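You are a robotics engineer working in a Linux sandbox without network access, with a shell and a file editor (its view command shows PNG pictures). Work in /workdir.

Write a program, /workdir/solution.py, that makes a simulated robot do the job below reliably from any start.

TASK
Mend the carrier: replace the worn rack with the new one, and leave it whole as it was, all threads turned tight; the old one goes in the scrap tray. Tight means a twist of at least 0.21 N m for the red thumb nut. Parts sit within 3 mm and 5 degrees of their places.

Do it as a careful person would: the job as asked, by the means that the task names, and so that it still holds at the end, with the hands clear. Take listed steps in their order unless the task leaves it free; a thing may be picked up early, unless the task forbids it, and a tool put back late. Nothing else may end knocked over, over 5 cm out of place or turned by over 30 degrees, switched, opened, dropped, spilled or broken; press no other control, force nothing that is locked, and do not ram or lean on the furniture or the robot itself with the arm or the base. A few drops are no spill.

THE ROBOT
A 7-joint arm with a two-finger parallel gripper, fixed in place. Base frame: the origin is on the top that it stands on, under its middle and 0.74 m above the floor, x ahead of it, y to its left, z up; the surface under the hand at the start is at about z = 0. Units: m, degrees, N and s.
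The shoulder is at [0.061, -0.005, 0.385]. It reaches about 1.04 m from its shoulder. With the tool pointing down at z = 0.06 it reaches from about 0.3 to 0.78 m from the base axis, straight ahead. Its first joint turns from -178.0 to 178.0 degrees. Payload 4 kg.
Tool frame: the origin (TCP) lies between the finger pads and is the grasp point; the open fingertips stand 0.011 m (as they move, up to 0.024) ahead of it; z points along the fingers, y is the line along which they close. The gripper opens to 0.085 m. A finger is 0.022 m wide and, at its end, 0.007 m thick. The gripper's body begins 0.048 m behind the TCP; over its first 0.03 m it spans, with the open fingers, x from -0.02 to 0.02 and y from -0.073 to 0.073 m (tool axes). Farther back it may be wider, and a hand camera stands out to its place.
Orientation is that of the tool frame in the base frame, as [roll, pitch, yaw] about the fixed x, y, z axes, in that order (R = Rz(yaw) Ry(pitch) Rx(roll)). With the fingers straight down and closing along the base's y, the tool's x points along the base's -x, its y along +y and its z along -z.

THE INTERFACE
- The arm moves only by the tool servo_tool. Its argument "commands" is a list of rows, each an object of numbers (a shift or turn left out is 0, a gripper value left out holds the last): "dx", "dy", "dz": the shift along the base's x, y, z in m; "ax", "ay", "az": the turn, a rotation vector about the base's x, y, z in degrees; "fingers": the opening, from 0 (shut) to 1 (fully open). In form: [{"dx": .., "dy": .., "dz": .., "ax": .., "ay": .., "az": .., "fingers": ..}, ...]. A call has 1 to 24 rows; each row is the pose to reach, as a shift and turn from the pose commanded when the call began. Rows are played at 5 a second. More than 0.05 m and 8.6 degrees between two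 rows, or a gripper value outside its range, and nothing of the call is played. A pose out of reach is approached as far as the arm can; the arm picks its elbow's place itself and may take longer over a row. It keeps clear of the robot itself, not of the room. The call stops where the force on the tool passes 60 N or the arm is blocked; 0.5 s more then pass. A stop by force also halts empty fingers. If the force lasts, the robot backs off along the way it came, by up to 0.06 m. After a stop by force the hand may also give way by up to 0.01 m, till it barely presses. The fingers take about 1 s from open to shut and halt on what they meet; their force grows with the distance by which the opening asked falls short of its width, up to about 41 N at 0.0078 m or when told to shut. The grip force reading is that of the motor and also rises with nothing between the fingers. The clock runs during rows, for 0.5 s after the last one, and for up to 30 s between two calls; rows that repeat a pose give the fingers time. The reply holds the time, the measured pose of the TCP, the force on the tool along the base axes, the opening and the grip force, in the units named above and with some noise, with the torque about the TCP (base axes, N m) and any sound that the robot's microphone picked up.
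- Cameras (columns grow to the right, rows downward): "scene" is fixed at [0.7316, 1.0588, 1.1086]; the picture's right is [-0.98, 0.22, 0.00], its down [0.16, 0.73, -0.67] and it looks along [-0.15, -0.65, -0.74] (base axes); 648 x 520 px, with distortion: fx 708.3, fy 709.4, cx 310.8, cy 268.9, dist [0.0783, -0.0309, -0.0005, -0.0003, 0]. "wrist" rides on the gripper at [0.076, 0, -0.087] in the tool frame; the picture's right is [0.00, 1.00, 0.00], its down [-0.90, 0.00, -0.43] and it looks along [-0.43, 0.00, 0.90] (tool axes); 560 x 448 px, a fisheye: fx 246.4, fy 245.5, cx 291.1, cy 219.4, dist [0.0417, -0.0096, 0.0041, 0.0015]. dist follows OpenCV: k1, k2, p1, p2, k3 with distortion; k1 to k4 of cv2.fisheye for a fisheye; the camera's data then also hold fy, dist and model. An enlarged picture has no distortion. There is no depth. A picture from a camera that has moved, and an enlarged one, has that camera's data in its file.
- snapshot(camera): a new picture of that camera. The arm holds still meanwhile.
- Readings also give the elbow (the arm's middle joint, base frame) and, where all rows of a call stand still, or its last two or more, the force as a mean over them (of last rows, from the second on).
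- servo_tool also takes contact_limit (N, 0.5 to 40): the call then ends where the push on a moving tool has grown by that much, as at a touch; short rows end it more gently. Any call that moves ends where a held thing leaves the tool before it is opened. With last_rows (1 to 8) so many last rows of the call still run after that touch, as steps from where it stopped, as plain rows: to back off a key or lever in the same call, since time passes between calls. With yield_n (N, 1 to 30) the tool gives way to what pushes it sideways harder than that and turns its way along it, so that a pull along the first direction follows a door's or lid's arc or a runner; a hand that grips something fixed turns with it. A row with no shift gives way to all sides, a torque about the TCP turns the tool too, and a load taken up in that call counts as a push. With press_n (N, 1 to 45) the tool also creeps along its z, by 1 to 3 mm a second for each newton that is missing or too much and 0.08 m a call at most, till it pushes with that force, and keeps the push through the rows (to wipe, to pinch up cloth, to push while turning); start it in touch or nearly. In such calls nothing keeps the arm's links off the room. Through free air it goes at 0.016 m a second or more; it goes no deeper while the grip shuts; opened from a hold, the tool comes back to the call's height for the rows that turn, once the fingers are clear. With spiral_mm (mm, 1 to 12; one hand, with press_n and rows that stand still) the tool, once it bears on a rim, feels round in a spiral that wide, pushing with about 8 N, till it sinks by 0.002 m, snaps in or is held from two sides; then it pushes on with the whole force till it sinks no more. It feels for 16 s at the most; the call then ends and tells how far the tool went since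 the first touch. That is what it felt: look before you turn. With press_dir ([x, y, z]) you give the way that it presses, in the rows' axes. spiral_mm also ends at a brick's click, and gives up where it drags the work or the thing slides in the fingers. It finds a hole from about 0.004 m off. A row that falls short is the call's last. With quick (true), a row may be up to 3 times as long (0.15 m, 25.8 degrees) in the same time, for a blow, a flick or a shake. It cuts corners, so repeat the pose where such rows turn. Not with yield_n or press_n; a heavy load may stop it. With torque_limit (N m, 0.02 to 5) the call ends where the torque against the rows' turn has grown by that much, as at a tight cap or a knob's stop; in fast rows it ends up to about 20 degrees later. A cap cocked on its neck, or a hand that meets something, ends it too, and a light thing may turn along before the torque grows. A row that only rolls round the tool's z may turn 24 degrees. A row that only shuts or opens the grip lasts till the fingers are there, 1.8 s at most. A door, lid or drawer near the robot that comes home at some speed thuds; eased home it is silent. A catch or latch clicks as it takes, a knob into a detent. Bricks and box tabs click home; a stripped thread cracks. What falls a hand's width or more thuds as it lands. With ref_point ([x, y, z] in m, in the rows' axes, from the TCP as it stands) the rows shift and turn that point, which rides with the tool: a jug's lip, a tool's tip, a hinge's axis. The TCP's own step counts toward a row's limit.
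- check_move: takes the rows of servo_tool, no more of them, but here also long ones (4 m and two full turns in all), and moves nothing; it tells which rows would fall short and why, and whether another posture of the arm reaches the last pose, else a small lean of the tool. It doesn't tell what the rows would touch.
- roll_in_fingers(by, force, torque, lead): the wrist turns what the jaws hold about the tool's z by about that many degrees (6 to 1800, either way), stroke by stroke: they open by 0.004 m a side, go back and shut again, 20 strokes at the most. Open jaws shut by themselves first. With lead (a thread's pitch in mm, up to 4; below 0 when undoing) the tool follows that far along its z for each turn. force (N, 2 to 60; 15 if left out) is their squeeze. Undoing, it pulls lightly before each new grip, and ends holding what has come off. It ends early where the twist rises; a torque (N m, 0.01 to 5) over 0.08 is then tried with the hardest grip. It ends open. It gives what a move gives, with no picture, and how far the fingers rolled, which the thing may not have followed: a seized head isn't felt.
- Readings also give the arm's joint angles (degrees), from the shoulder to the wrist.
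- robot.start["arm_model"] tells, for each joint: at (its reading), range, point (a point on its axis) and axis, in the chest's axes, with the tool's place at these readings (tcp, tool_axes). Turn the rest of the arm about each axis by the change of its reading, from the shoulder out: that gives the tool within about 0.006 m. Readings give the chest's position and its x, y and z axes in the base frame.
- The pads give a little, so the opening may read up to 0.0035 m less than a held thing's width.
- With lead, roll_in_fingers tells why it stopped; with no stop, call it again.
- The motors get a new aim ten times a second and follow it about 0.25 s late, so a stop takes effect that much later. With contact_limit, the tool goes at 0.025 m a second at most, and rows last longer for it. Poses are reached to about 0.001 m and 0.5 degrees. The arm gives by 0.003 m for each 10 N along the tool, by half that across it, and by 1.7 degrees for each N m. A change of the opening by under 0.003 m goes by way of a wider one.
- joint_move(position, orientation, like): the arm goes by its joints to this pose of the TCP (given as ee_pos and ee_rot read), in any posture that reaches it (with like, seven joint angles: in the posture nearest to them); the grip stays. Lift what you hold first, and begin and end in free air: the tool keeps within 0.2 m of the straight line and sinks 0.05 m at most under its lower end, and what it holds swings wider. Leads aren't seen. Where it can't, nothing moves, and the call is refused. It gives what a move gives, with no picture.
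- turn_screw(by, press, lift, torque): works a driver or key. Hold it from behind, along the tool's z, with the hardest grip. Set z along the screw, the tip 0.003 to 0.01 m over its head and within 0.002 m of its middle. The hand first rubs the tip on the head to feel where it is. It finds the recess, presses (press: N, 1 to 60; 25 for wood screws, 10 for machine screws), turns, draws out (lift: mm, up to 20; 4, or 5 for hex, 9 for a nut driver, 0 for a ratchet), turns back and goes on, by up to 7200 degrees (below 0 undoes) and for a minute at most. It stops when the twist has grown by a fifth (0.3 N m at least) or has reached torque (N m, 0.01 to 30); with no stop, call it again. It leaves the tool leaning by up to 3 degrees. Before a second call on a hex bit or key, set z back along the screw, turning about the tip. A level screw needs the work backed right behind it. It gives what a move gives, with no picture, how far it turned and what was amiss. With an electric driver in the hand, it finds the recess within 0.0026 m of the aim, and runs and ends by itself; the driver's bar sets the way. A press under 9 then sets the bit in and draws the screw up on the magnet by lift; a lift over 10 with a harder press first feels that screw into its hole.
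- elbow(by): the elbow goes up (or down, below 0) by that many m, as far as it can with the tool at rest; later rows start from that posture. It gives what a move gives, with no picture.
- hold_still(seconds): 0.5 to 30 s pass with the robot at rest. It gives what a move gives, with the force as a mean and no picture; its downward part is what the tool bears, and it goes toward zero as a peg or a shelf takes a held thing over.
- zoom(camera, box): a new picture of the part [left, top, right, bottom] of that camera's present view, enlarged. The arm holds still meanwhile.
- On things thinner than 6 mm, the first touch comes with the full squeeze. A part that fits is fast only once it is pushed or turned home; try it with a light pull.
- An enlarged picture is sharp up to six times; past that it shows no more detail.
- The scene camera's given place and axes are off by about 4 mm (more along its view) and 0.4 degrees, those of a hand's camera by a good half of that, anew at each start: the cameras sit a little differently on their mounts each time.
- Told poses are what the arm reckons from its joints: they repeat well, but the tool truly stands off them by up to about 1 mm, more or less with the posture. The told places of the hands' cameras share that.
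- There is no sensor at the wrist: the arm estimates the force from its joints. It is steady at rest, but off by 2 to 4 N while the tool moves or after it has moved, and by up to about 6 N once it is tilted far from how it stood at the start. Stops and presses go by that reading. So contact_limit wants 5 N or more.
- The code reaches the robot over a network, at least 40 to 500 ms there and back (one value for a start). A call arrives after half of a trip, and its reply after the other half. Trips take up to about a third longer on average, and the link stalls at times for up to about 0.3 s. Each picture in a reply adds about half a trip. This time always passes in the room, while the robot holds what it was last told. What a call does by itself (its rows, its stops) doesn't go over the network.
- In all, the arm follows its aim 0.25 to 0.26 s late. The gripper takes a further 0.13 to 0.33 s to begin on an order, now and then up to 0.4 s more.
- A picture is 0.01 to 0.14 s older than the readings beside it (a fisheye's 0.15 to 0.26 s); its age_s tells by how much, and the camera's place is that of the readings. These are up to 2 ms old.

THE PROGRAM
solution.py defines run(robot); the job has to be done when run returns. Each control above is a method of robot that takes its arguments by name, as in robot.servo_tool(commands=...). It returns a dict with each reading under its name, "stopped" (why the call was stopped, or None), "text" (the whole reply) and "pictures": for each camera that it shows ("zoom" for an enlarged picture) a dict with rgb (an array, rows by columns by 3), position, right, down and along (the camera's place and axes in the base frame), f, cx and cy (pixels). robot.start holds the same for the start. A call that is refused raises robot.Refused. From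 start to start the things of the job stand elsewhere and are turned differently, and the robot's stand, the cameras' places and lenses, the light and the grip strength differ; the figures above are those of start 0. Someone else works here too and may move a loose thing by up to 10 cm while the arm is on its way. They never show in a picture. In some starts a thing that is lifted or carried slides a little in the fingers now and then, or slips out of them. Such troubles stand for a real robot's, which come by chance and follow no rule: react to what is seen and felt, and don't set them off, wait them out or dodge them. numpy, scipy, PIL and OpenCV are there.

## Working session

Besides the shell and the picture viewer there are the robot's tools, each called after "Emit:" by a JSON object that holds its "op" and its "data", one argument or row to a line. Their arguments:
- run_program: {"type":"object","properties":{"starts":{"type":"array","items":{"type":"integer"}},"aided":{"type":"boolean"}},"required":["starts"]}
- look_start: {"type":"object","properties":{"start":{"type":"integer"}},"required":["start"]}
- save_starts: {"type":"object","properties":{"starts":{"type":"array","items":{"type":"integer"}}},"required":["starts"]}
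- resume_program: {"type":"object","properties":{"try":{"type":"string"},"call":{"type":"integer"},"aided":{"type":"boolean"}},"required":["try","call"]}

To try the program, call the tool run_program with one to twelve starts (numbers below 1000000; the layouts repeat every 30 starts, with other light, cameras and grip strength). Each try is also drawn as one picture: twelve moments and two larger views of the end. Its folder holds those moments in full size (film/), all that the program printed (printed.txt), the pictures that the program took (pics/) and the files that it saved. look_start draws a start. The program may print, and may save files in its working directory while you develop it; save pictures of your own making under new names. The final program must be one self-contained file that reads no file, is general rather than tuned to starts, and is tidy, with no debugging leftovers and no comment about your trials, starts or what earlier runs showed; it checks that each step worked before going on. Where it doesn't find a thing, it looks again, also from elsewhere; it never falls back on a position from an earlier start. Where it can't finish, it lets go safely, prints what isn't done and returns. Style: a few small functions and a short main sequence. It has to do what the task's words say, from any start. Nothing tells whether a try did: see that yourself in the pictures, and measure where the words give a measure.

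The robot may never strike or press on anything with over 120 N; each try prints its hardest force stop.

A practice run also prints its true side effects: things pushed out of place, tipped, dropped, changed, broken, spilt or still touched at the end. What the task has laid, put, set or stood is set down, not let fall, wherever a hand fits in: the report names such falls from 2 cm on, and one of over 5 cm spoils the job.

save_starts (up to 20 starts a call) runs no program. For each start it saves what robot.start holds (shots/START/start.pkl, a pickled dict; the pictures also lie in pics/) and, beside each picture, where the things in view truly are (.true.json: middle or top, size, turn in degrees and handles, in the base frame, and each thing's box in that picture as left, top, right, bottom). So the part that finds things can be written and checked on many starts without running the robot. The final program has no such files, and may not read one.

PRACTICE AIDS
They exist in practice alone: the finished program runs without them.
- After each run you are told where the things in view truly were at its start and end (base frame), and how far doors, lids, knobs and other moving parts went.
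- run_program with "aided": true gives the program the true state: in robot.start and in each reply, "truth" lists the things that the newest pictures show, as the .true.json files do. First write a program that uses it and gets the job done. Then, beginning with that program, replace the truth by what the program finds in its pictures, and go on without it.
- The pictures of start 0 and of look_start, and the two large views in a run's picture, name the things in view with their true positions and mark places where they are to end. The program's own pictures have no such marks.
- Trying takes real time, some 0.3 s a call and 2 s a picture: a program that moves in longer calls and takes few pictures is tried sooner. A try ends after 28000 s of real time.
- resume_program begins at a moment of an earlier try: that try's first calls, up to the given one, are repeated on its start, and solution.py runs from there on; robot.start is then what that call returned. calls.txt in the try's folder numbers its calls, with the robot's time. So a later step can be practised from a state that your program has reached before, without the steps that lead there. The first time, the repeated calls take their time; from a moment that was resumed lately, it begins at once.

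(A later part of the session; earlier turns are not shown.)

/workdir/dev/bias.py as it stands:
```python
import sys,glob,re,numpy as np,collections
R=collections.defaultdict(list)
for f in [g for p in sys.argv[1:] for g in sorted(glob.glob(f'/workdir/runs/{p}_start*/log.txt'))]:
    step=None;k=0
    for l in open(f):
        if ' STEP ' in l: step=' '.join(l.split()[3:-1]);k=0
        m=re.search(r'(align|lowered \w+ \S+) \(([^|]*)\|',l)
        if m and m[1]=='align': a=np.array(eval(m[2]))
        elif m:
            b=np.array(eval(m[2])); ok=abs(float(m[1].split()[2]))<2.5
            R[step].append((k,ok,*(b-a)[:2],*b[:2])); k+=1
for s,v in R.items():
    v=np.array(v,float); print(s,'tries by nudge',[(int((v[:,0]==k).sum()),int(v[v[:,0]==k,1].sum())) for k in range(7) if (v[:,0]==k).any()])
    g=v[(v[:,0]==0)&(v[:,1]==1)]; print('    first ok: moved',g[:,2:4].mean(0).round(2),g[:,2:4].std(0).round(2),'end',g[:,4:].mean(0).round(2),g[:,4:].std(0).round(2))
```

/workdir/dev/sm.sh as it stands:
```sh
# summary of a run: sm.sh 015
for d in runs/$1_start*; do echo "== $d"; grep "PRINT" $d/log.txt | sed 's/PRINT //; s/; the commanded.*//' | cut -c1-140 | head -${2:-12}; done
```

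Emit:
{"op": "run_program", "data": {
  "starts": [100,101,102,103,104,105,106,107,108,109,110,111],
  "aided": false
}}

```text
start 100: the program ran to its end; ended at 724 s after 289 calls; force stops 0; side effects: none; picture: runs/024_start100/film.png
truly, at the start (base frame, m): rack middle [0.078, 0.346, 0.018], turned 177.0 degrees; green end block middle [0.308, 0.245, 0.046], turned 0.0 degrees; green end block middle [0.553, 0.245, 0.046], turned 0.0 degrees; red thumb nut middle [0.308, 0.245, 0.066], turned 0.0 degrees; red thumb nut middle [0.553, 0.245, 0.066], turned 0.0 degrees; worn rack middle [0.43, 0.245, 0.04], turned 0.0 degrees; mend scrap top [0.72, 0.37, 0.004], turned 0.0 degrees; leaflet middle [0.486, 0.592, 0.133], turned -3.0 degrees; scrap tray middle [0.72, 0.37, 0.018], turned 0.0 degrees
truly, at the end (base frame, m): rack middle [0.43, 0.245, 0.04], turned 0.0 degrees; green end block middle [0.307, 0.245, 0.046], turned 0.0 degrees; green end block middle [0.553, 0.245, 0.046], turned 0.0 degrees; red thumb nut middle [0.308, 0.245, 0.066], turned 169.0 degrees; red thumb nut middle [0.553, 0.245, 0.066], turned -161.0 degrees; worn rack middle [0.712, 0.372, 0.022], turned 0.0 degrees; mend scrap top [0.72, 0.37, 0.004], turned 0.0 degrees; scrap tray middle [0.72, 0.37, 0.018], turned 0.0 degrees; leaflet middle [0.486, 0.592, 0.133], turned -3.0 degrees
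[289 724s] The carrier is mended.

start 101: the program ran to its end; ended at 800 s after 284 calls; force stops 0; side effects: none; picture: runs/024_start101/film.png
truly, at the start (base frame, m): rack middle [0.667, 0.345, 0.018], turned 60.0 degrees; green end block middle [0.486, 0.21, 0.046], turned -135.0 degrees; green end block middle [0.313, 0.037, 0.046], turned -135.0 degrees; red thumb nut middle [0.486, 0.21, 0.066], turned -135.0 degrees; red thumb nut middle [0.313, 0.037, 0.066], turned -135.0 degrees; worn rack middle [0.4, 0.124, 0.04], turned -135.0 degrees; mend scrap top [0.283, -0.17, 0.004], turned -135.0 degrees
truly, at the end (base frame, m): rack middle [0.4, 0.124, 0.04], turned 45.0 degrees; green end block middle [0.486, 0.211, 0.046], turned -135.0 degrees; green end block middle [0.313, 0.037, 0.046], turned -135.0 degrees; red thumb nut middle [0.486, 0.21, 0.066], turned 114.0 degrees; red thumb nut middle [0.313, 0.037, 0.066], turned 174.0 degrees; worn rack middle [0.289, -0.162, 0.022], turned -135.0 degrees; mend scrap top [0.283, -0.17, 0.004], turned -135.0 degrees; leaflet middle [0.648, -0.053, 0.133], turned -133.0 degrees
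[284 800s] The carrier is mended.

start 102: the program ran to its end; ended at 682 s after 297 calls; force stops 0; side effects: none; picture: runs/024_start102/film.png
truly, at the start (base frame, m): rack middle [0.54, 0.153, 0.018], turned -122.0 degrees; green end block middle [0.486, 0.281, 0.046], turned -135.0 degrees; green end block middle [0.313, 0.108, 0.046], turned -135.0 degrees; red thumb nut middle [0.486, 0.281, 0.066], turned -135.0 degrees; red thumb nut middle [0.313, 0.108, 0.066], turned -135.0 degrees; worn rack middle [0.4, 0.194, 0.04], turned -135.0 degrees; mend scrap top [0.283, -0.099, 0.004], turned -135.0 degrees
truly, at the end (base frame, m): rack middle [0.4, 0.194, 0.04], turned -135.0 degrees; green end block middle [0.486, 0.281, 0.046], turned -135.0 degrees; green end block middle [0.313, 0.108, 0.046], turned -135.0 degrees; red thumb nut middle [0.486, 0.281, 0.066], turned 118.0 degrees; red thumb nut middle [0.313, 0.108, 0.066], turned 153.0 degrees; worn rack middle [0.294, -0.089, 0.022], turned -134.0 degrees; mend scrap top [0.283, -0.099, 0.004], turned -135.0 degrees; leaflet middle [0.595, -0.104, 0.133], turned -134.0 degrees
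[297 682s] The carrier is mended.

start 103: the program ran to its end; ended at 688 s after 283 calls; force stops 0; side effects: none; picture: runs/024_start103/film.png
truly, at the start (base frame, m): rack middle [0.622, 0.175, 0.018], turned -114.0 degrees; green end block middle [0.592, 0.316, 0.046], turned -135.0 degrees; green end block middle [0.419, 0.143, 0.046], turned -135.0 degrees; red thumb nut middle [0.592, 0.316, 0.066], turned -135.0 degrees; red thumb nut middle [0.419, 0.143, 0.066], turned -135.0 degrees; worn rack middle [0.506, 0.23, 0.04], turned -135.0 degrees; mend scrap top [0.389, -0.064, 0.004], turned -135.0 degrees; leaflet middle [0.676, -0.039, 0.133], turned -137.0 degrees
truly, at the end (base frame, m): rack middle [0.506, 0.23, 0.04], turned -135.0 degrees; green end block middle [0.592, 0.317, 0.046], turned -135.0 degrees; green end block middle [0.419, 0.143, 0.046], turned -135.0 degrees; red thumb nut middle [0.592, 0.316, 0.066], turned 140.0 degrees; red thumb nut middle [0.419, 0.143, 0.066], turned 156.0 degrees; worn rack middle [0.396, -0.057, 0.022], turned -135.0 degrees; mend scrap top [0.389, -0.064, 0.004], turned -135.0 degrees; leaflet middle [0.676, -0.039, 0.133], turned -137.0 degrees
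[283 687s] The carrier is mended.

start 104: the program ran to its end; ended at 796 s after 302 calls; force stops 0; side effects: none; picture: runs/024_start104/film.png
truly, at the start (base frame, m): rack middle [0.806, 0.28, 0.018], turned -65.0 degrees; green end block middle [0.628, 0.281, 0.046], turned -135.0 degrees; green end block middle [0.454, 0.108, 0.046], turned -135.0 degrees; red thumb nut middle [0.628, 0.281, 0.066], turned -135.0 degrees; red thumb nut middle [0.454, 0.108, 0.066], turned -135.0 degrees; worn rack middle [0.541, 0.194, 0.04], turned -135.0 degrees; mend scrap top [0.424, -0.099, 0.004], turned -135.0 degrees
truly, at the end (base frame, m): rack middle [0.541, 0.194, 0.04], turned 45.0 degrees; green end block middle [0.628, 0.281, 0.046], turned -135.0 degrees; green end block middle [0.454, 0.108, 0.046], turned -135.0 degrees; red thumb nut middle [0.628, 0.281, 0.066], turned 82.0 degrees; red thumb nut middle [0.454, 0.108, 0.066], turned -1.0 degrees; worn rack middle [0.431, -0.091, 0.022], turned -135.0 degrees; mend scrap top [0.424, -0.099, 0.004], turned -135.0 degrees; leaflet middle [0.753, -0.103, 0.133], turned -133.0 degrees
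[302 796s] The carrier is mended.

start 105: the program ran to its end; ended at 698 s after 289 calls; force stops 0; side effects: none; picture: runs/024_start105/film.png
truly, at the start (base frame, m): rack middle [0.049, 0.349, 0.018], turned 86.0 degrees; green end block middle [0.308, 0.245, 0.046], turned 0.0 degrees; green end block middle [0.553, 0.245, 0.046], turned 0.0 degrees; red thumb nut middle [0.308, 0.245, 0.066], turned 0.0 degrees; red thumb nut middle [0.553, 0.245, 0.066], turned 0.0 degrees; worn rack middle [0.43, 0.245, 0.04], turned 0.0 degrees; mend scrap top [0.72, 0.37, 0.004], turned 0.0 degrees; leaflet middle [0.42, 0.604, 0.133], turned -1.0 degrees
truly, at the end (base frame, m): rack middle [0.43, 0.245, 0.04], turned 0.0 degrees; green end block middle [0.307, 0.245, 0.046], turned 0.0 degrees; green end block middle [0.553, 0.245, 0.046], turned 0.0 degrees; red thumb nut middle [0.308, 0.245, 0.066], turned -132.0 degrees; red thumb nut middle [0.553, 0.245, 0.066], turned -115.0 degrees; worn rack middle [0.712, 0.372, 0.022], turned 0.0 degrees; mend scrap top [0.72, 0.37, 0.004], turned 0.0 degrees; scrap tray middle [0.72, 0.37, 0.018], turned 0.0 degrees; leaflet middle [0.42, 0.604, 0.133], turned -1.0 degrees
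[289 698s] The carrier is mended.

start 106: the program ran to its end; ended at 744 s after 303 calls; force stops 0; side effects: none; picture: runs/024_start106/film.png
truly, at the start (base frame, m): rack middle [0.656, 0.282, 0.018], turned -23.0 degrees; green end block middle [0.486, 0.21, 0.046], turned -135.0 degrees; green end block middle [0.313, 0.037, 0.046], turned -135.0 degrees; red thumb nut middle [0.486, 0.21, 0.066], turned -135.0 degrees; red thumb nut middle [0.313, 0.037, 0.066], turned -135.0 degrees; worn rack middle [0.4, 0.124, 0.04], turned -135.0 degrees; mend scrap top [0.283, -0.17, 0.004], turned -135.0 degrees; leaflet middle [0.661, -0.11, 0.133], turned -127.0 degrees; scrap tray middle [0.283, -0.17, 0.018], turned -135.0 degrees
truly, at the end (base frame, m): rack middle [0.4, 0.124, 0.04], turned 45.0 degrees; green end block middle [0.486, 0.211, 0.046], turned -135.0 degrees; green end block middle [0.313, 0.037, 0.046], turned -135.0 degrees; red thumb nut middle [0.486, 0.21, 0.066], turned 156.0 degrees; red thumb nut middle [0.313, 0.037, 0.066], turned 177.0 degrees; worn rack middle [0.289, -0.162, 0.022], turned -135.0 degrees; mend scrap top [0.283, -0.17, 0.004], turned -135.0 degrees; leaflet middle [0.661, -0.11, 0.133], turned -127.0 degrees
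[303 744s] The carrier is mended.

start 107: the program ran to its end; ended at 688 s after 283 calls; force stops 0; side effects: none; picture: runs/024_start107/film.png
truly, at the start (base frame, m): rack middle [0.655, 0.43, 0.018], turned 114.0 degrees; green end block middle [0.592, 0.316, 0.046], turned -135.0 degrees; green end block middle [0.419, 0.143, 0.046], turned -135.0 degrees; red thumb nut middle [0.592, 0.316, 0.066], turned -135.0 degrees; red thumb nut middle [0.419, 0.143, 0.066], turned -135.0 degrees; worn rack middle [0.506, 0.23, 0.04], turned -135.0 degrees; mend scrap top [0.389, -0.064, 0.004], turned -135.0 degrees
truly, at the end (base frame, m): rack middle [0.506, 0.23, 0.04], turned 45.0 degrees; green end block middle [0.592, 0.317, 0.046], turned -135.0 degrees; green end block middle [0.419, 0.143, 0.046], turned -134.0 degrees; red thumb nut middle [0.592, 0.316, 0.066], turned 144.0 degrees; red thumb nut middle [0.419, 0.143, 0.066], turned 160.0 degrees; worn rack middle [0.396, -0.057, 0.022], turned -135.0 degrees; mend scrap top [0.389, -0.064, 0.004], turned -135.0 degrees; leaflet middle [0.683, -0.029, 0.133], turned -133.0 degrees
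[283 688s] The carrier is mended.

start 108: the program ran to its end; ended at 833 s after 324 calls; force stops 0; side effects: none; picture: runs/024_start108/film.png
truly, at the start (base frame, m): rack middle [0.055, 0.285, 0.018], turned 46.0 degrees; green end block middle [0.308, 0.245, 0.046], turned 0.0 degrees; green end block middle [0.553, 0.245, 0.046], turned 0.0 degrees; red thumb nut middle [0.308, 0.245, 0.066], turned 0.0 degrees; red thumb nut middle [0.553, 0.245, 0.066], turned 0.0 degrees; worn rack middle [0.43, 0.245, 0.04], turned 0.0 degrees; mend scrap top [0.72, 0.37, 0.004], turned 0.0 degrees; scrap tray middle [0.72, 0.37, 0.018], turned 0.0 degrees
truly, at the end (base frame, m): rack middle [0.43, 0.245, 0.04], turned 0.0 degrees; green end block middle [0.308, 0.245, 0.046], turned 0.0 degrees; green end block middle [0.553, 0.245, 0.046], turned 0.0 degrees; red thumb nut middle [0.308, 0.245, 0.066], turned -142.0 degrees; red thumb nut middle [0.553, 0.245, 0.066], turned -152.0 degrees; worn rack middle [0.712, 0.374, 0.022], turned 0.0 degrees; mend scrap top [0.72, 0.37, 0.004], turned 0.0 degrees; scrap tray middle [0.72, 0.37, 0.018], turned 0.0 degrees; leaflet middle [0.359, 0.58, 0.133], turned -3.0 degrees
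[324 833s] The carrier is mended.

start 109: the program ran to its end; ended at 782 s after 312 calls; force stops 0; side effects: none; picture: runs/024_start109/film.png
truly, at the start (base frame, m): rack middle [0.115, 0.45, 0.018], turned 39.0 degrees; green end block middle [0.308, 0.245, 0.046], turned 0.0 degrees; green end block middle [0.553, 0.245, 0.046], turned 0.0 degrees; red thumb nut middle [0.308, 0.245, 0.066], turned 0.0 degrees; red thumb nut middle [0.553, 0.245, 0.066], turned 0.0 degrees; worn rack middle [0.43, 0.245, 0.04], turned 0.0 degrees; mend scrap top [0.72, 0.37, 0.004], turned 0.0 degrees; leaflet middle [0.512, 0.591, 0.133], turned -3.0 degrees; scrap tray middle [0.72, 0.37, 0.018], turned 0.0 degrees
truly, at the end (base frame, m): rack middle [0.43, 0.245, 0.04], turned 0.0 degrees; green end block middle [0.307, 0.245, 0.046], turned 0.0 degrees; green end block middle [0.552, 0.245, 0.046], turned 0.0 degrees; red thumb nut middle [0.308, 0.245, 0.066], turned -134.0 degrees; red thumb nut middle [0.553, 0.245, 0.066], turned -98.0 degrees; worn rack middle [0.711, 0.372, 0.022], turned 0.0 degrees; mend scrap top [0.72, 0.37, 0.004], turned 0.0 degrees; scrap tray middle [0.72, 0.37, 0.018], turned 0.0 degrees; leaflet middle [0.512, 0.591, 0.133], turned -3.0 degrees
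[201 456s] Amiss: the fingers missed the far block
[312 782s] The carrier is mended.

start 110: the program ran to its end; ended at 713 s after 301 calls; force stops 0; side effects: none; picture: runs/024_start110/film.png
truly, at the start (base frame, m): rack middle [0.04, 0.437, 0.018], turned -26.0 degrees; green end block middle [0.308, 0.245, 0.046], turned 0.0 degrees; green end block middle [0.553, 0.245, 0.046], turned 0.0 degrees; red thumb nut middle [0.308, 0.245, 0.066], turned 0.0 degrees; red thumb nut middle [0.553, 0.245, 0.066], turned 0.0 degrees; worn rack middle [0.43, 0.245, 0.04], turned 0.0 degrees; mend scrap top [0.72, 0.37, 0.004], turned 0.0 degrees; scrap tray middle [0.72, 0.37, 0.018], turned 0.0 degrees; leaflet middle [0.439, 0.568, 0.133], turned 2.0 degrees
truly, at the end (base frame, m): rack middle [0.43, 0.245, 0.04], turned -180.0 degrees; green end block middle [0.307, 0.245, 0.046], turned 0.0 degrees; green end block middle [0.552, 0.244, 0.046], turned 0.0 degrees; red thumb nut middle [0.308, 0.245, 0.066], turned -129.0 degrees; red thumb nut middle [0.553, 0.245, 0.066], turned -118.0 degrees; worn rack middle [0.711, 0.372, 0.022], turned 0.0 degrees; mend scrap top [0.72, 0.37, 0.004], turned 0.0 degrees; scrap tray middle [0.72, 0.37, 0.018], turned 0.0 degrees; leaflet middle [0.439, 0.568, 0.133], turned 2.0 degrees
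[301 713s] The carrier is mended.

start 111: the program ran to its end; ended at 664 s after 290 calls; force stops 0; side effects: none; picture: runs/024_start111/film.png
truly, at the start (base frame, m): rack middle [0.616, 0.423, 0.018], turned 137.0 degrees; green end block middle [0.522, 0.246, 0.046], turned -135.0 degrees; green end block middle [0.348, 0.072, 0.046], turned -135.0 degrees; red thumb nut middle [0.522, 0.246, 0.066], turned -135.0 degrees; red thumb nut middle [0.348, 0.072, 0.066], turned -135.0 degrees; worn rack middle [0.435, 0.159, 0.04], turned -135.0 degrees; mend scrap top [0.318, -0.134, 0.004], turned -135.0 degrees; leaflet middle [0.638, -0.093, 0.133], turned -128.0 degrees; scrap tray middle [0.318, -0.134, 0.018], turned -135.0 degrees
truly, at the end (base frame, m): rack middle [0.435, 0.159, 0.04], turned -135.0 degrees; green end block middle [0.522, 0.245, 0.046], turned -135.0 degrees; green end block middle [0.349, 0.072, 0.046], turned -135.0 degrees; red thumb nut middle [0.522, 0.246, 0.066], turned 139.0 degrees; red thumb nut middle [0.348, 0.072, 0.066], turned 166.0 degrees; worn rack middle [0.325, -0.128, 0.022], turned -135.0 degrees; mend scrap top [0.318, -0.134, 0.004], turned -135.0 degrees; leaflet middle [0.638, -0.093, 0.133], turned -128.0 degrees
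[290 664s] The carrier is mended.
```

```bash
cd /workdir && ls runs | tail -20 && python3 dev/bias.py 024 | tail -40 && sh dev/sm.sh 024 | tail -40
```

```text
020_start21
020_start23
020_start27
020_start3
020_start7
021_start27
022_start27
023_start27
024_start100
024_start101
024_start102
024_start103
024_start104
024_start105
024_start106
024_start107
024_start108
024_start109
024_start110
024_start111
put_on the new rack tries by nudge [(12, 12)]
    first ok: moved [0.22 0.22] [0.45 0.44] end [0.01 0.28] [0.3  0.27]
put_on the near block tries by nudge [(12, 11), (1, 1)]
    first ok: moved [0.43 0.06] [0.52 0.37] end [ 0.25 -0.01] [0.22 0.28]
put_on the far block tries by nudge [(12, 9), (3, 0), (3, 3)]
    first ok: moved [-0.14  0.21] [0.49 0.26] end [-0.09  0.14] [0.39 0.25]
screw_on the near nut tries by nudge [(12, 10), (2, 0), (2, 0), (2, 1), (1, 1)]
    first ok: moved [0.17 0.19] [0.4  0.49] end [-0.02  0.16] [0.35 0.33]
screw_on the far nut tries by nudge [(12, 12)]
    first ok: moved [0.16 0.06] [0.58 0.46] end [0.06 0.01] [0.51 0.2 ]
== runs/024_start100
[289 724s] The carrier is mended.
== runs/024_start101
[284 800s] The carrier is mended.
== runs/024_start102
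[297 682s] The carrier is mended.
== runs/024_start103
[283 687s] The carrier is mended.
== runs/024_start104
[302 796s] The carrier is mended.
== runs/024_start105
[289 698s] The carrier is mended.
== runs/024_start106
[303 744s] The carrier is mended.
== runs/024_start107
[283 688s] The carrier is mended.
== runs/024_start108
[324 833s] The carrier is mended.
== runs/024_start109
[201 456s] Amiss: the fingers missed the far block
[312 782s] The carrier is mended.
== runs/024_start110
[301 713s] The carrier is mended.
== runs/024_start111
[290 664s] The carrier is mended.
```

```bash
cd /workdir && sed -n 1,420p dev/sol.py
```

```text
"""Mend the rack carrier: nuts and blocks off, worn rack to the tray, new rack on, all back and tight.

Lengths are in m and angles in degrees. A pose is a 4 x 4 matrix in the base frame; that of a
part has its origin in the middle of its foot and its x along its length.
"""
from collections import namedtuple
from contextlib import suppress
from dataclasses import dataclass
from itertools import product

import cv2
import numpy as np
from scipy.optimize import least_squares
from scipy.spatial.transform import Rotation

# The robot
SHOULDER = np.array([0.06, 0.0, 0.385])
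HAND_LENGTH, FULL_OPENING = 0.3095, 0.085
LEAST_REACH, ARM_REACH = 0.25, 0.722  # of the wrist
FINGERTIPS = np.array([[0.011, 0.05, 0.024]])  # at their widest and longest, in the tool frame
PLATE = np.array([[-0.11, -0.14], [0.13, 0.22]])  # corners of its stand's plate, which overhangs the bench
GRIP_HEIGHT = 0.0275  # TCP over the foot of a gripped part: the fingertips stay clear of what it rests on
TOOTH_GRIP_HEIGHT = 0.049  # the same for a rack taken by the top of a tooth, over something that lies beside it
CARRY_HEIGHT, LOOKOUT_HEIGHT = 0.115, 0.36
SLACK = 0.014  # how much wider than a part the fingers open for it

# The carrier
STUD_X, STUD_TOP, TOOTH_X = 0.1225, 0.071, 0.0335
RACK_SEAT, BLOCK_SEAT, NUT_SEAT, THREAD_END, TRAY_FLOOR = 0.022, 0.034, 0.058, 0.0657, 0.004
PITCH, STROKE, TIGHT = 0.00125, 280, 0.42
ATTEMPTS = 8
NUDGES = [(0, 0, 0), (0.0013, 0, 0), (-0.0013, 0, 0), (0, 0.0013, 0), (0, -0.0013, 0), (0, 0, 0.5), (0, 0, -0.5)]

X, Y, Z = np.eye(3)
ORIGIN = np.eye(4)


class Mishap(Exception):
    """A step went wrong and is worth trying anew."""


# ---------------------------------------------------------------- geometry

def turn(vector):
    return Rotation.from_rotvec(vector, degrees=True).as_matrix()


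def turn_of(matrix):
    return Rotation.from_matrix(matrix[:3, :3]).as_rotvec(degrees=True)


def moved(pose, shift, rotation=(0, 0, 0)):
    """The pose shifted, and turned about its own origin, along the outer axes."""
    out = pose.copy()
    out[:3, :3], out[:3, 3] = turn(rotation) @ pose[:3, :3], pose[:3, 3] + shift
    return out


def pose_at(position, yaw=0.0):
    return moved(ORIGIN, position, yaw * Z)


def at_height(pose, z):
    return moved(pose, (z - pose[2, 3]) * Z)


def placed(pose, points):
    return points @ pose[:3, :3].T + pose[:3, 3]


def yaw_of(pose):
    return np.degrees(np.arctan2(pose[1, 0], pose[0, 0]))


def bearing(pose):
    return np.degrees(np.arctan2(pose[1, 3], pose[0, 3] - SHOULDER[0]))


def radius(pose):
    return np.linalg.norm(pose[:2, 3] - SHOULDER[:2])


def apart(a, b):
    return np.linalg.norm(a[:2, 3] - b[:2, 3])


def wrapped(angle, period=360):
    return (angle + period / 2) % period - period / 2


def facing(pose, yaw, period):
    """Of the poses that a symmetric part cannot tell apart, the one whose yaw is nearest to this."""
    spin = yaw + wrapped(yaw_of(pose) - yaw, period) - yaw_of(pose)
    return pose @ pose_at(0, spin)


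def hand_over(pose, height=GRIP_HEIGHT, offset=0.0, pitch=0.0):
    """The hand pointing down at a part, its camera on the part's +x side; a pitch lifts the camera."""
    return pose @ moved(ORIGIN, [offset, 0, height], 180 * X) @ moved(ORIGIN, 0, pitch * Y)


def tilt_of(tool):
    """The least turn that takes fingers that point down to where these point."""
    return np.degrees(np.cross(-Z, tool[:3, 2])) / np.sinc(np.arccos(min(-tool[2, 2], 1)) / np.pi)


def plumb(tool):
    return moved(tool, 0, -tilt_of(tool))


def lean_needed(tool):
    """How much further the hand has to lean outward to get there; below 0 if it has to lean inward."""
    leans = np.outer(np.arange(41), turn(bearing(tool) * Z) @ Y)
    out, back = (tool[:3, 3] - HAND_LENGTH * turn(way * leans) @ tool[:3, 2] - SHOULDER for way in (-1, 1))
    return (np.count_nonzero(np.linalg.norm(out, axis=1) > ARM_REACH)
            - np.count_nonzero(np.linalg.norm(back[:, :2], axis=1) < LEAST_REACH))


def leaning(tool, lean=None):
    """The hand leant outward: by so much, or as far as it must."""
    return moved(tool, 0, -(lean or lean_needed(tool)) * turn(bearing(tool) * Z) @ Y)


def aloft(angle, distance, yaw):
    """The hand pointing down from over everything on the bench."""
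    return hand_over(pose_at(SHOULDER * X + np.clip(distance, 0.43, 0.6) * turn(angle * Z) @ X, yaw), LOOKOUT_HEIGHT)


def off_plate(points):
    return np.min(np.linalg.norm(points[:, :2] - np.clip(points[:, :2], *PLATE), axis=1))


# ---------------------------------------------------------------- shapes
# An edge sample is four vectors: its point, its direction, and the normals of the two faces that
# meet there. It shows as an outline where just one of the two faces the camera.

def prism(profile, width, step):
    """Edges of a profile in x and z, listed clockwise, drawn out along y."""
    corners = np.array([[x, 0, z] for x, z in profile], float)
    runs = np.roll(corners, -1, 0) - corners
    lengths = np.linalg.norm(runs, axis=1)
    runs /= lengths[:, None]
    faces, edges = np.cross(runs, Y), []
    for i, corner in enumerate(corners):
        for s in np.arange(step, lengths[i] - step / 2, step):
            edges += [[corner + s * runs[i] + side * width / 2, runs[i], faces[i], side] for side in (Y, -Y)]
        if faces[i - 1] @ runs[i] < 0:
            across = np.arange(step, width - step / 2, step) - width / 2
            edges += [[corner + y * Y, Y, faces[i - 1], faces[i]] for y in across]
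    return np.array(edges)


def box(length, width, height, step):
    return prism([(-length / 2, 0), (-length / 2, height), (length / 2, height), (length / 2, 0)], width, step)


def spokes(count):
    return turn(np.outer(np.linspace(0, 360, count, endpoint=False), Z)) @ X


def circle(x, z, size, count):
    """A level circle that always shows."""
    return np.array([[[x, 0, z] + size * spoke, np.cross(Z, spoke), Z, -Z] for spoke in spokes(count)])


def disc(size, foot, top):
    edges = prism(size * spokes(24)[::-1, :2], top - foot, 0.0012) @ turn(90 * X).T
    edges[:, 0] += (foot + top) / 2 * Z
    return edges


def rack_edges():
    half = [(22, 36), (45, 36), (67, 14), (89, 36), (100.5, 36), (100.5, 12), (144, 12), (144, 0)]
    profile = np.array([(-x, z) for x, z in half[::-1]] + [(0, 14)] + half) / 1000
    return np.vstack([prism(profile, 0.034, 0.003)] + [circle(x, 0.012, 0.0044, 24) for x in (-STUD_X, STUD_X)])


class Kind(namedtuple("Kind", "tint length width height period edges rounding roll pitch parallax", defaults=[0] * 4)):
    """A part's colour and shape as it lies: on its foot, or tipped about its x or y.

    parallax is how much too far toward the camera its outline puts it while it is in the fingers.
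    """

    @property
    def long(self):
        return self.length > 0.1

    def tipped(self, period, roll=0, pitch=0, edges=None):
        if edges is None:
            edges = self.edges[np.any(self.edges[:, 2] != -self.edges[:, 3], 1)]
        edges = edges @ turn([roll, pitch, 0]).T
        low, high = edges[:, 0].min(0), edges[:, 0].max(0)
        edges[:, 0] -= low + (high - low) * [0.5, 0.5, 0]
        return Kind(self.tint, *(high - low), period, edges, self.rounding, roll, pitch)

    def bulk(self, pose):
        """Points that fill it."""
        sizes = np.array([self.length, self.width, self.height])
        grid = np.meshgrid(*(np.linspace(0, size, int(size / 0.007) + 2) for size in sizes))
        return placed(pose, np.stack(grid, -1).reshape(-1, 3) - sizes * [0.5, 0.5, 0])

    def gap(self, pose, points):
        """How near the points come to the box round it; below 0 if one is inside."""
        half = np.array([self.length, self.width, self.height]) / 2
        beyond = np.abs((points - pose[:3, 3]) @ pose[:3, :3] - half * Z) - half
        return np.min(np.linalg.norm(np.maximum(beyond, 0), axis=1) + np.minimum(beyond.max(1), 0))


NUT = Kind("red", 0.03, 0.03, 0.016, 1, np.vstack(
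    [circle(0, 0.016, 0.01505, 60), circle(0, 0.0162, 0.00575, 36), circle(0, 0.0162, 0.0042, 24)]), parallax=0.0003)
BLOCK = Kind("green", 0.042, 0.042, 0.024, 90, np.vstack(
    [box(0.042, 0.042, 0.024, 0.002), circle(0, 0.0225, 0.0045, 24)]), rounding=0.0028, parallax=-0.0004)
NEW_RACK = Kind("white", 0.288, 0.034, 0.036, 180, rack_edges(), parallax=0.0006)
WORN_RACK = NEW_RACK._replace(tint="yellow")
TRAY = Kind("red", 0.35, 0.11, 0.035, 180, box(0.35, 0.11, 0.035, 0.01))
BASE = Kind("white", 0.31, 0.05, RACK_SEAT, 180, None)
STUD = Kind("white", 0.008, 0.008, STUD_TOP, 1, None)
STAND = Kind("black", *(PLATE[1] - PLATE[0] + 0.016), 0.07, 180, None)


def ways_to_lie(kind):
    """How a thing may have come to rest, the likeliest first: as what, how high, and with what turns to try."""
    level, all_round = [(0, 0, 0)], [(0, 0, yaw) for yaw in range(0, 360, 20)]
    if kind is TRAY:
        return [(kind, 0, level)]
    if kind.long:
        kinds = [kind] + [kind.tipped(180, roll) for roll in (90, -90, 180)]
        rests = [(0, 0), (RACK_SEAT, 0), (0.018, 7), (0.036, 14), (0.047, 10), (0.065, 0)]
        return [(lying, z, {(0, slope, 0), (0, -slope, 0)}) for (z, slope), lying in product(rests, kinds)]
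    if kind is NUT:
        knurl = disc(0.015, 0.006, 0.016)
        underside = [circle(0, 0.006, 0.015, 60), circle(0, 0, 0.009, 48), circle(0, 0, 0.0042, 24)]
        kinds = [(kind, level), (kind.tipped(360, pitch=47, edges=np.vstack([knurl, kind.edges])), all_round),
                 (kind.tipped(360, pitch=90, edges=np.vstack([knurl, disc(0.009, 0, 0.006)])), all_round),
                 (kind.tipped(1, pitch=180, edges=np.vstack([knurl, *underside])), level)]
    else:
        kinds = [(kind, level), (kind.tipped(180, 90), level), (kind.tipped(360, pitch=45), all_round)]
    return [(lying, z, turns) for z, (lying, turns) in product((0, BLOCK_SEAT, NUT_SEAT, THREAD_END), kinds)]


def hull(opening):
    """Points on the outside of the hand, in the tool frame."""
    fingers = [(0.011, opening / 2 + 0.007, 0.02), (0.011, opening / 2 + 0.012, 0), (0.02, opening / 2 + 0.03, -0.025)]
    body = [(0.02, 0.073, -0.048), (0.055, 0.065, -0.085)] + [(0.055, 0.055, z) for z in (-0.11, -0.135, -0.16, -0.19)]
    points = [(a * x, b * y, z) for (x, y, z), a, b in product(fingers, (-1, 0, 1), (-1, 1))]
    points += [(x * spoke[0], y * spoke[1], z) for (x, y, z), spoke in product(body, spokes(16))]
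    return np.array(points + [(0.1, y, -0.075) for y in (-0.025, 0, 0.025)])


@dataclass(eq=False)
class Thing:
    name: str
    upright: Kind
    pose: np.ndarray = None
    seat: np.ndarray = None  # its place on the carrier
    snag: np.ndarray = None  # where it lay when the fingers could not get hold of it

    def __post_init__(self):
        self.kind = self.upright

    def on_carrier(self):
        return self.pose is not None and self.pose[2, 3] > 0.01

    def on_stud(self):
        return self.on_carrier() and apart(self.pose, self.seat) < 0.004


# ---------------------------------------------------------------- pictures

def project(pic, points):
    axes = np.array([pic["right"], pic["down"], pic["along"]])
    x, y, z = np.moveaxis((points - pic["position"]) @ axes.T, -1, 0)
    d = pic.get("dist")
    if pic.get("model") == "fisheye":
        r = np.hypot(x, y) + 1e-12
        t = np.minimum(np.arctan2(r, z), 1.5)
        k = t * (1 + d[0] * t**2 + d[1] * t**4 + d[2] * t**6 + d[3] * t**8) / r
        x, y = x * k, y * k
    else:
        x, y = x / np.maximum(z, 1e-3), y / np.maximum(z, 1e-3)
        if d is not None:
            r = np.minimum(x * x + y * y, 1.0)
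            k = 1 + d[0] * r + d[1] * r**2 + d[4] * r**3
            x, y = (x * k + 2 * d[2] * x * y + d[3] * (r + 2 * x * x),
                    y * k + 2 * d[3] * x * y + d[2] * (r + 2 * y * y))
    return np.stack([pic["cx"] + pic["f"] * x, pic["cy"] + pic.get("fy", pic["f"]) * y], -1)


def pixels_per_metre(pic, points):
    return pic["f"] / np.linalg.norm(points - pic["position"], axis=-1)


def sample(image, pixels):
    pixels = np.clip(pixels, -9, 9999).astype(np.float32)
    return cv2.remap(image, pixels[..., 0], pixels[..., 1], cv2.INTER_LINEAR)


def tinted(pic, tint, known=()):
    """How much of a colour each pixel has, from 0 to 1, but for those on known things of that colour."""
    rgb = cv2.GaussianBlur(pic["rgb"].astype(np.float32), (0, 0), 0.7) + 8
    level = rgb.mean(2)
    grey = (np.ptp(rgb, axis=2) < 0.3 * level) & (level > 55) & (level < 200)
    cast = np.median(rgb[grey] / level[grey, None], 0) if grey.any() else 1.0
    r, g, b = np.moveaxis(rgb / cast**0.8, -1, 0)
    share = {"red": (r - np.maximum(g, b)) / r * 5 - 0.6,
             "green": (g - np.maximum(r, b)) / g * 8 - 0.3,
             "yellow": np.minimum((g - b) / g * 5 - 0.5, 1.5 - np.abs(r / g - 1.12) * 5),
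             "white": np.log(rgb.min(2) / 263) * 1.3 + 1}[tint]
    share = np.clip(share, 0, 1).astype(np.float32)
    for points in (kind.bulk(pose) for kind, pose in known if kind.tint == tint):
        for (u, v), scale in zip(project(pic, points), pixels_per_metre(pic, points)):
            cv2.circle(share, (round(u), round(v)), int(0.006 * scale) + 3, 0, -1)
    return share


def spot(pic, share, kind, around, span):
    """The rough pose of the best patch of a kind's size near a pose, or None."""
    cell = max(span / 150, 0.002)
    middle = int(span / cell)
    steps = np.arange(-middle, middle + 1) * cell
    x, y = np.meshgrid(steps, steps)
    plan = sample(share, project(pic, around[:3, 3] + np.dstack([x, y, 0 * x + 0.6 * kind.height])))
    nearness = 1 - 0.3 * np.hypot(x, y) / span
    length, width, band = kind.length / cell, kind.width / cell, 0.008 / cell + 1
    gap = band + 0.1 * width
    best, found = 0.2, None
    for yaw in range(0, min(kind.period, 180), 2):
        turned = cv2.warpAffine(plan, cv2.getRotationMatrix2D((middle, middle), yaw, 1), plan.shape)
        inside, sides, ends = (cv2.blur(turned, (int(a) | 1, int(b) | 1))
                               for a, b in ((length, width), (length, band), (band, width)))
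        beside = ([np.roll(sides, way * round(width / 2 + gap), 0) for way in (-1, 1)]
                  + [np.roll(ends, way * round(length / 2 + gap), 1) for way in (-1, 1)])
        score = (inside - 0.7 * np.max(beside, 0) - 0.3 * np.mean(beside, 0)) * nearness
        row, column = np.unravel_index(np.argmax(score), score.shape)
        if score[row, column] > best:
            best = score[row, column]
            found = pose_at(around[:3, 3] + turn(yaw * Z) @ [steps[column], steps[row], 0], yaw)
    log('spot', kind.tint, kind.roll, kind.pitch, round(float(best), 2), show(found))  # DEBUG
    return found


def outline(pic, kind, pose):
    """The edge samples that show: their points on the part, their pixels and their normals there."""
    points, runs, first, second = np.moveaxis(kind.edges, 1, 0)
    view = placed(np.linalg.inv(pose), np.array(pic["position"])) - points
    out = np.cross(runs, view)
    out *= np.sign(np.sum(out * (first + second), 1, keepdims=True)) / np.linalg.norm(out, axis=1, keepdims=True)
    points = points + kind.rounding * (out - first - second)
    pixels = project(pic, placed(pose, points))
    shows = np.sum(view * first, 1) * np.sum(view * second, 1) < 0
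    shows &= np.all((pixels > 4) & (pixels < np.array(pic["rgb"].shape[1::-1]) - 5), 1)
    runs = project(pic, placed(pose, points + 1e-4 * runs)) - pixels
    normals = runs[:, ::-1] * [1, -1] / (np.linalg.norm(runs, axis=1, keepdims=True) + 1e-12)
    return points[shows], pixels[shows], normals[shows]


def contrast(pic, pixels, normals, blur):
    image = cv2.GaussianBlur(pic["rgb"].astype(np.float32), (0, 0), blur)
    return np.linalg.norm(sample(image, pixels + blur * normals) - sample(image, pixels - blur * normals), axis=-1)


def slide(pic, kind, pose, axes, reach=0.009):
    """The pose shifted along two axes to where its outline lies best on the picture's edges."""
    points, _, normals = outline(pic, kind, pose)
    if len(points) < 20:
        return pose
    shifts = np.array(list(product(np.linspace(-reach, reach, 31), repeat=2))) @ np.array(axes)
    pixels = project(pic, placed(pose, points) + shifts[:, None])
    edge = contrast(pic, pixels, normals, max(1.0, pixels_per_metre(pic, pose[:3, 3]) * reach / 20))
    return moved(pose, shifts[np.argmax(np.mean(edge / (edge + 30), 1))])


def edge_gaps(pic, pixels, normals, span):
    """How far along each normal the picture's edge lies, and how far that can be trusted."""
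    offsets = np.linspace(-span, span, 41)
    edge = contrast(pic, pixels[:, None] + offsets[:, None] * normals[:, None], normals[:, None], 0.8)
    peak = offsets[np.argmax(edge * np.exp(-0.5 * (offsets / span) ** 2), 1)]
    edge *= np.abs(offsets - peak[:, None]) < 1.5
    mass = np.maximum(edge - 0.6 * edge.max(1, keepdims=True), 0) + 1e-9
    return mass @ offsets / mass.sum(1), np.clip((edge.max(1) - 8) / 20, 0, 1)


def fit(pic, kind, rough, leeway, axes=(X, Y)):
    """The pose that lays the outline on the picture's edges, and the share of it that then agrees.

    leeway is how far it may stray: three shifts and three turns along its own axes.
    """
    def trial(change):
        return guess @ moved(ORIGIN, *(change * leeway).reshape(2, 3))

    def misses(change):
        return np.sum((project(pic, placed(trial(change), points)) - pixels) * normals, 1) - gaps

    guess = slide(pic, kind, rough, axes)
    change, scale = np.zeros(6), pixels_per_metre(pic, guess[:3, 3])
    for span in np.geomspace(max(scale * (0.001 + 0.015 * kind.length), 3), 2.5, 6):
        points, pixels, normals = outline(pic, kind, trial(change))
        if len(points) < 20:
            return guess, 0.0
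        gaps, trust = edge_gaps(pic, pixels, normals, span)
        change = least_squares(lambda c: np.r_[misses(c) * trust, 0.3 * c], change, loss="cauchy", f_scale=span / 5).x
    agrees = (np.abs(misses(change)) < 0.7 + 0.00015 * scale) & (trust > 0.3)
    log_fit(pic, kind, trial(change), pixels, agrees, change * leeway)  # DEBUG
    return trial(change), np.mean(agrees)


RESTING = np.array([0.003, 0.003, 0.0005, 0, 0, 3])
PERCHED = np.array([0.003, 0.003, 0.003, 2, 2, 3])
ON_STUD = np.array([0.003, 0.003, 0.003, 0.1, 0.1, 0.1])
GRIPPED = np.array([0.003, 0.001, 0.003, 0.5, 3, 0.3])


# ---------------------------------------------------------------- the hand

class Hand:
    """The arm's moves in poses, and its camera."""

    def __init__(self, robot):
        self.robot = robot
        self.take_in(robot.start)
```

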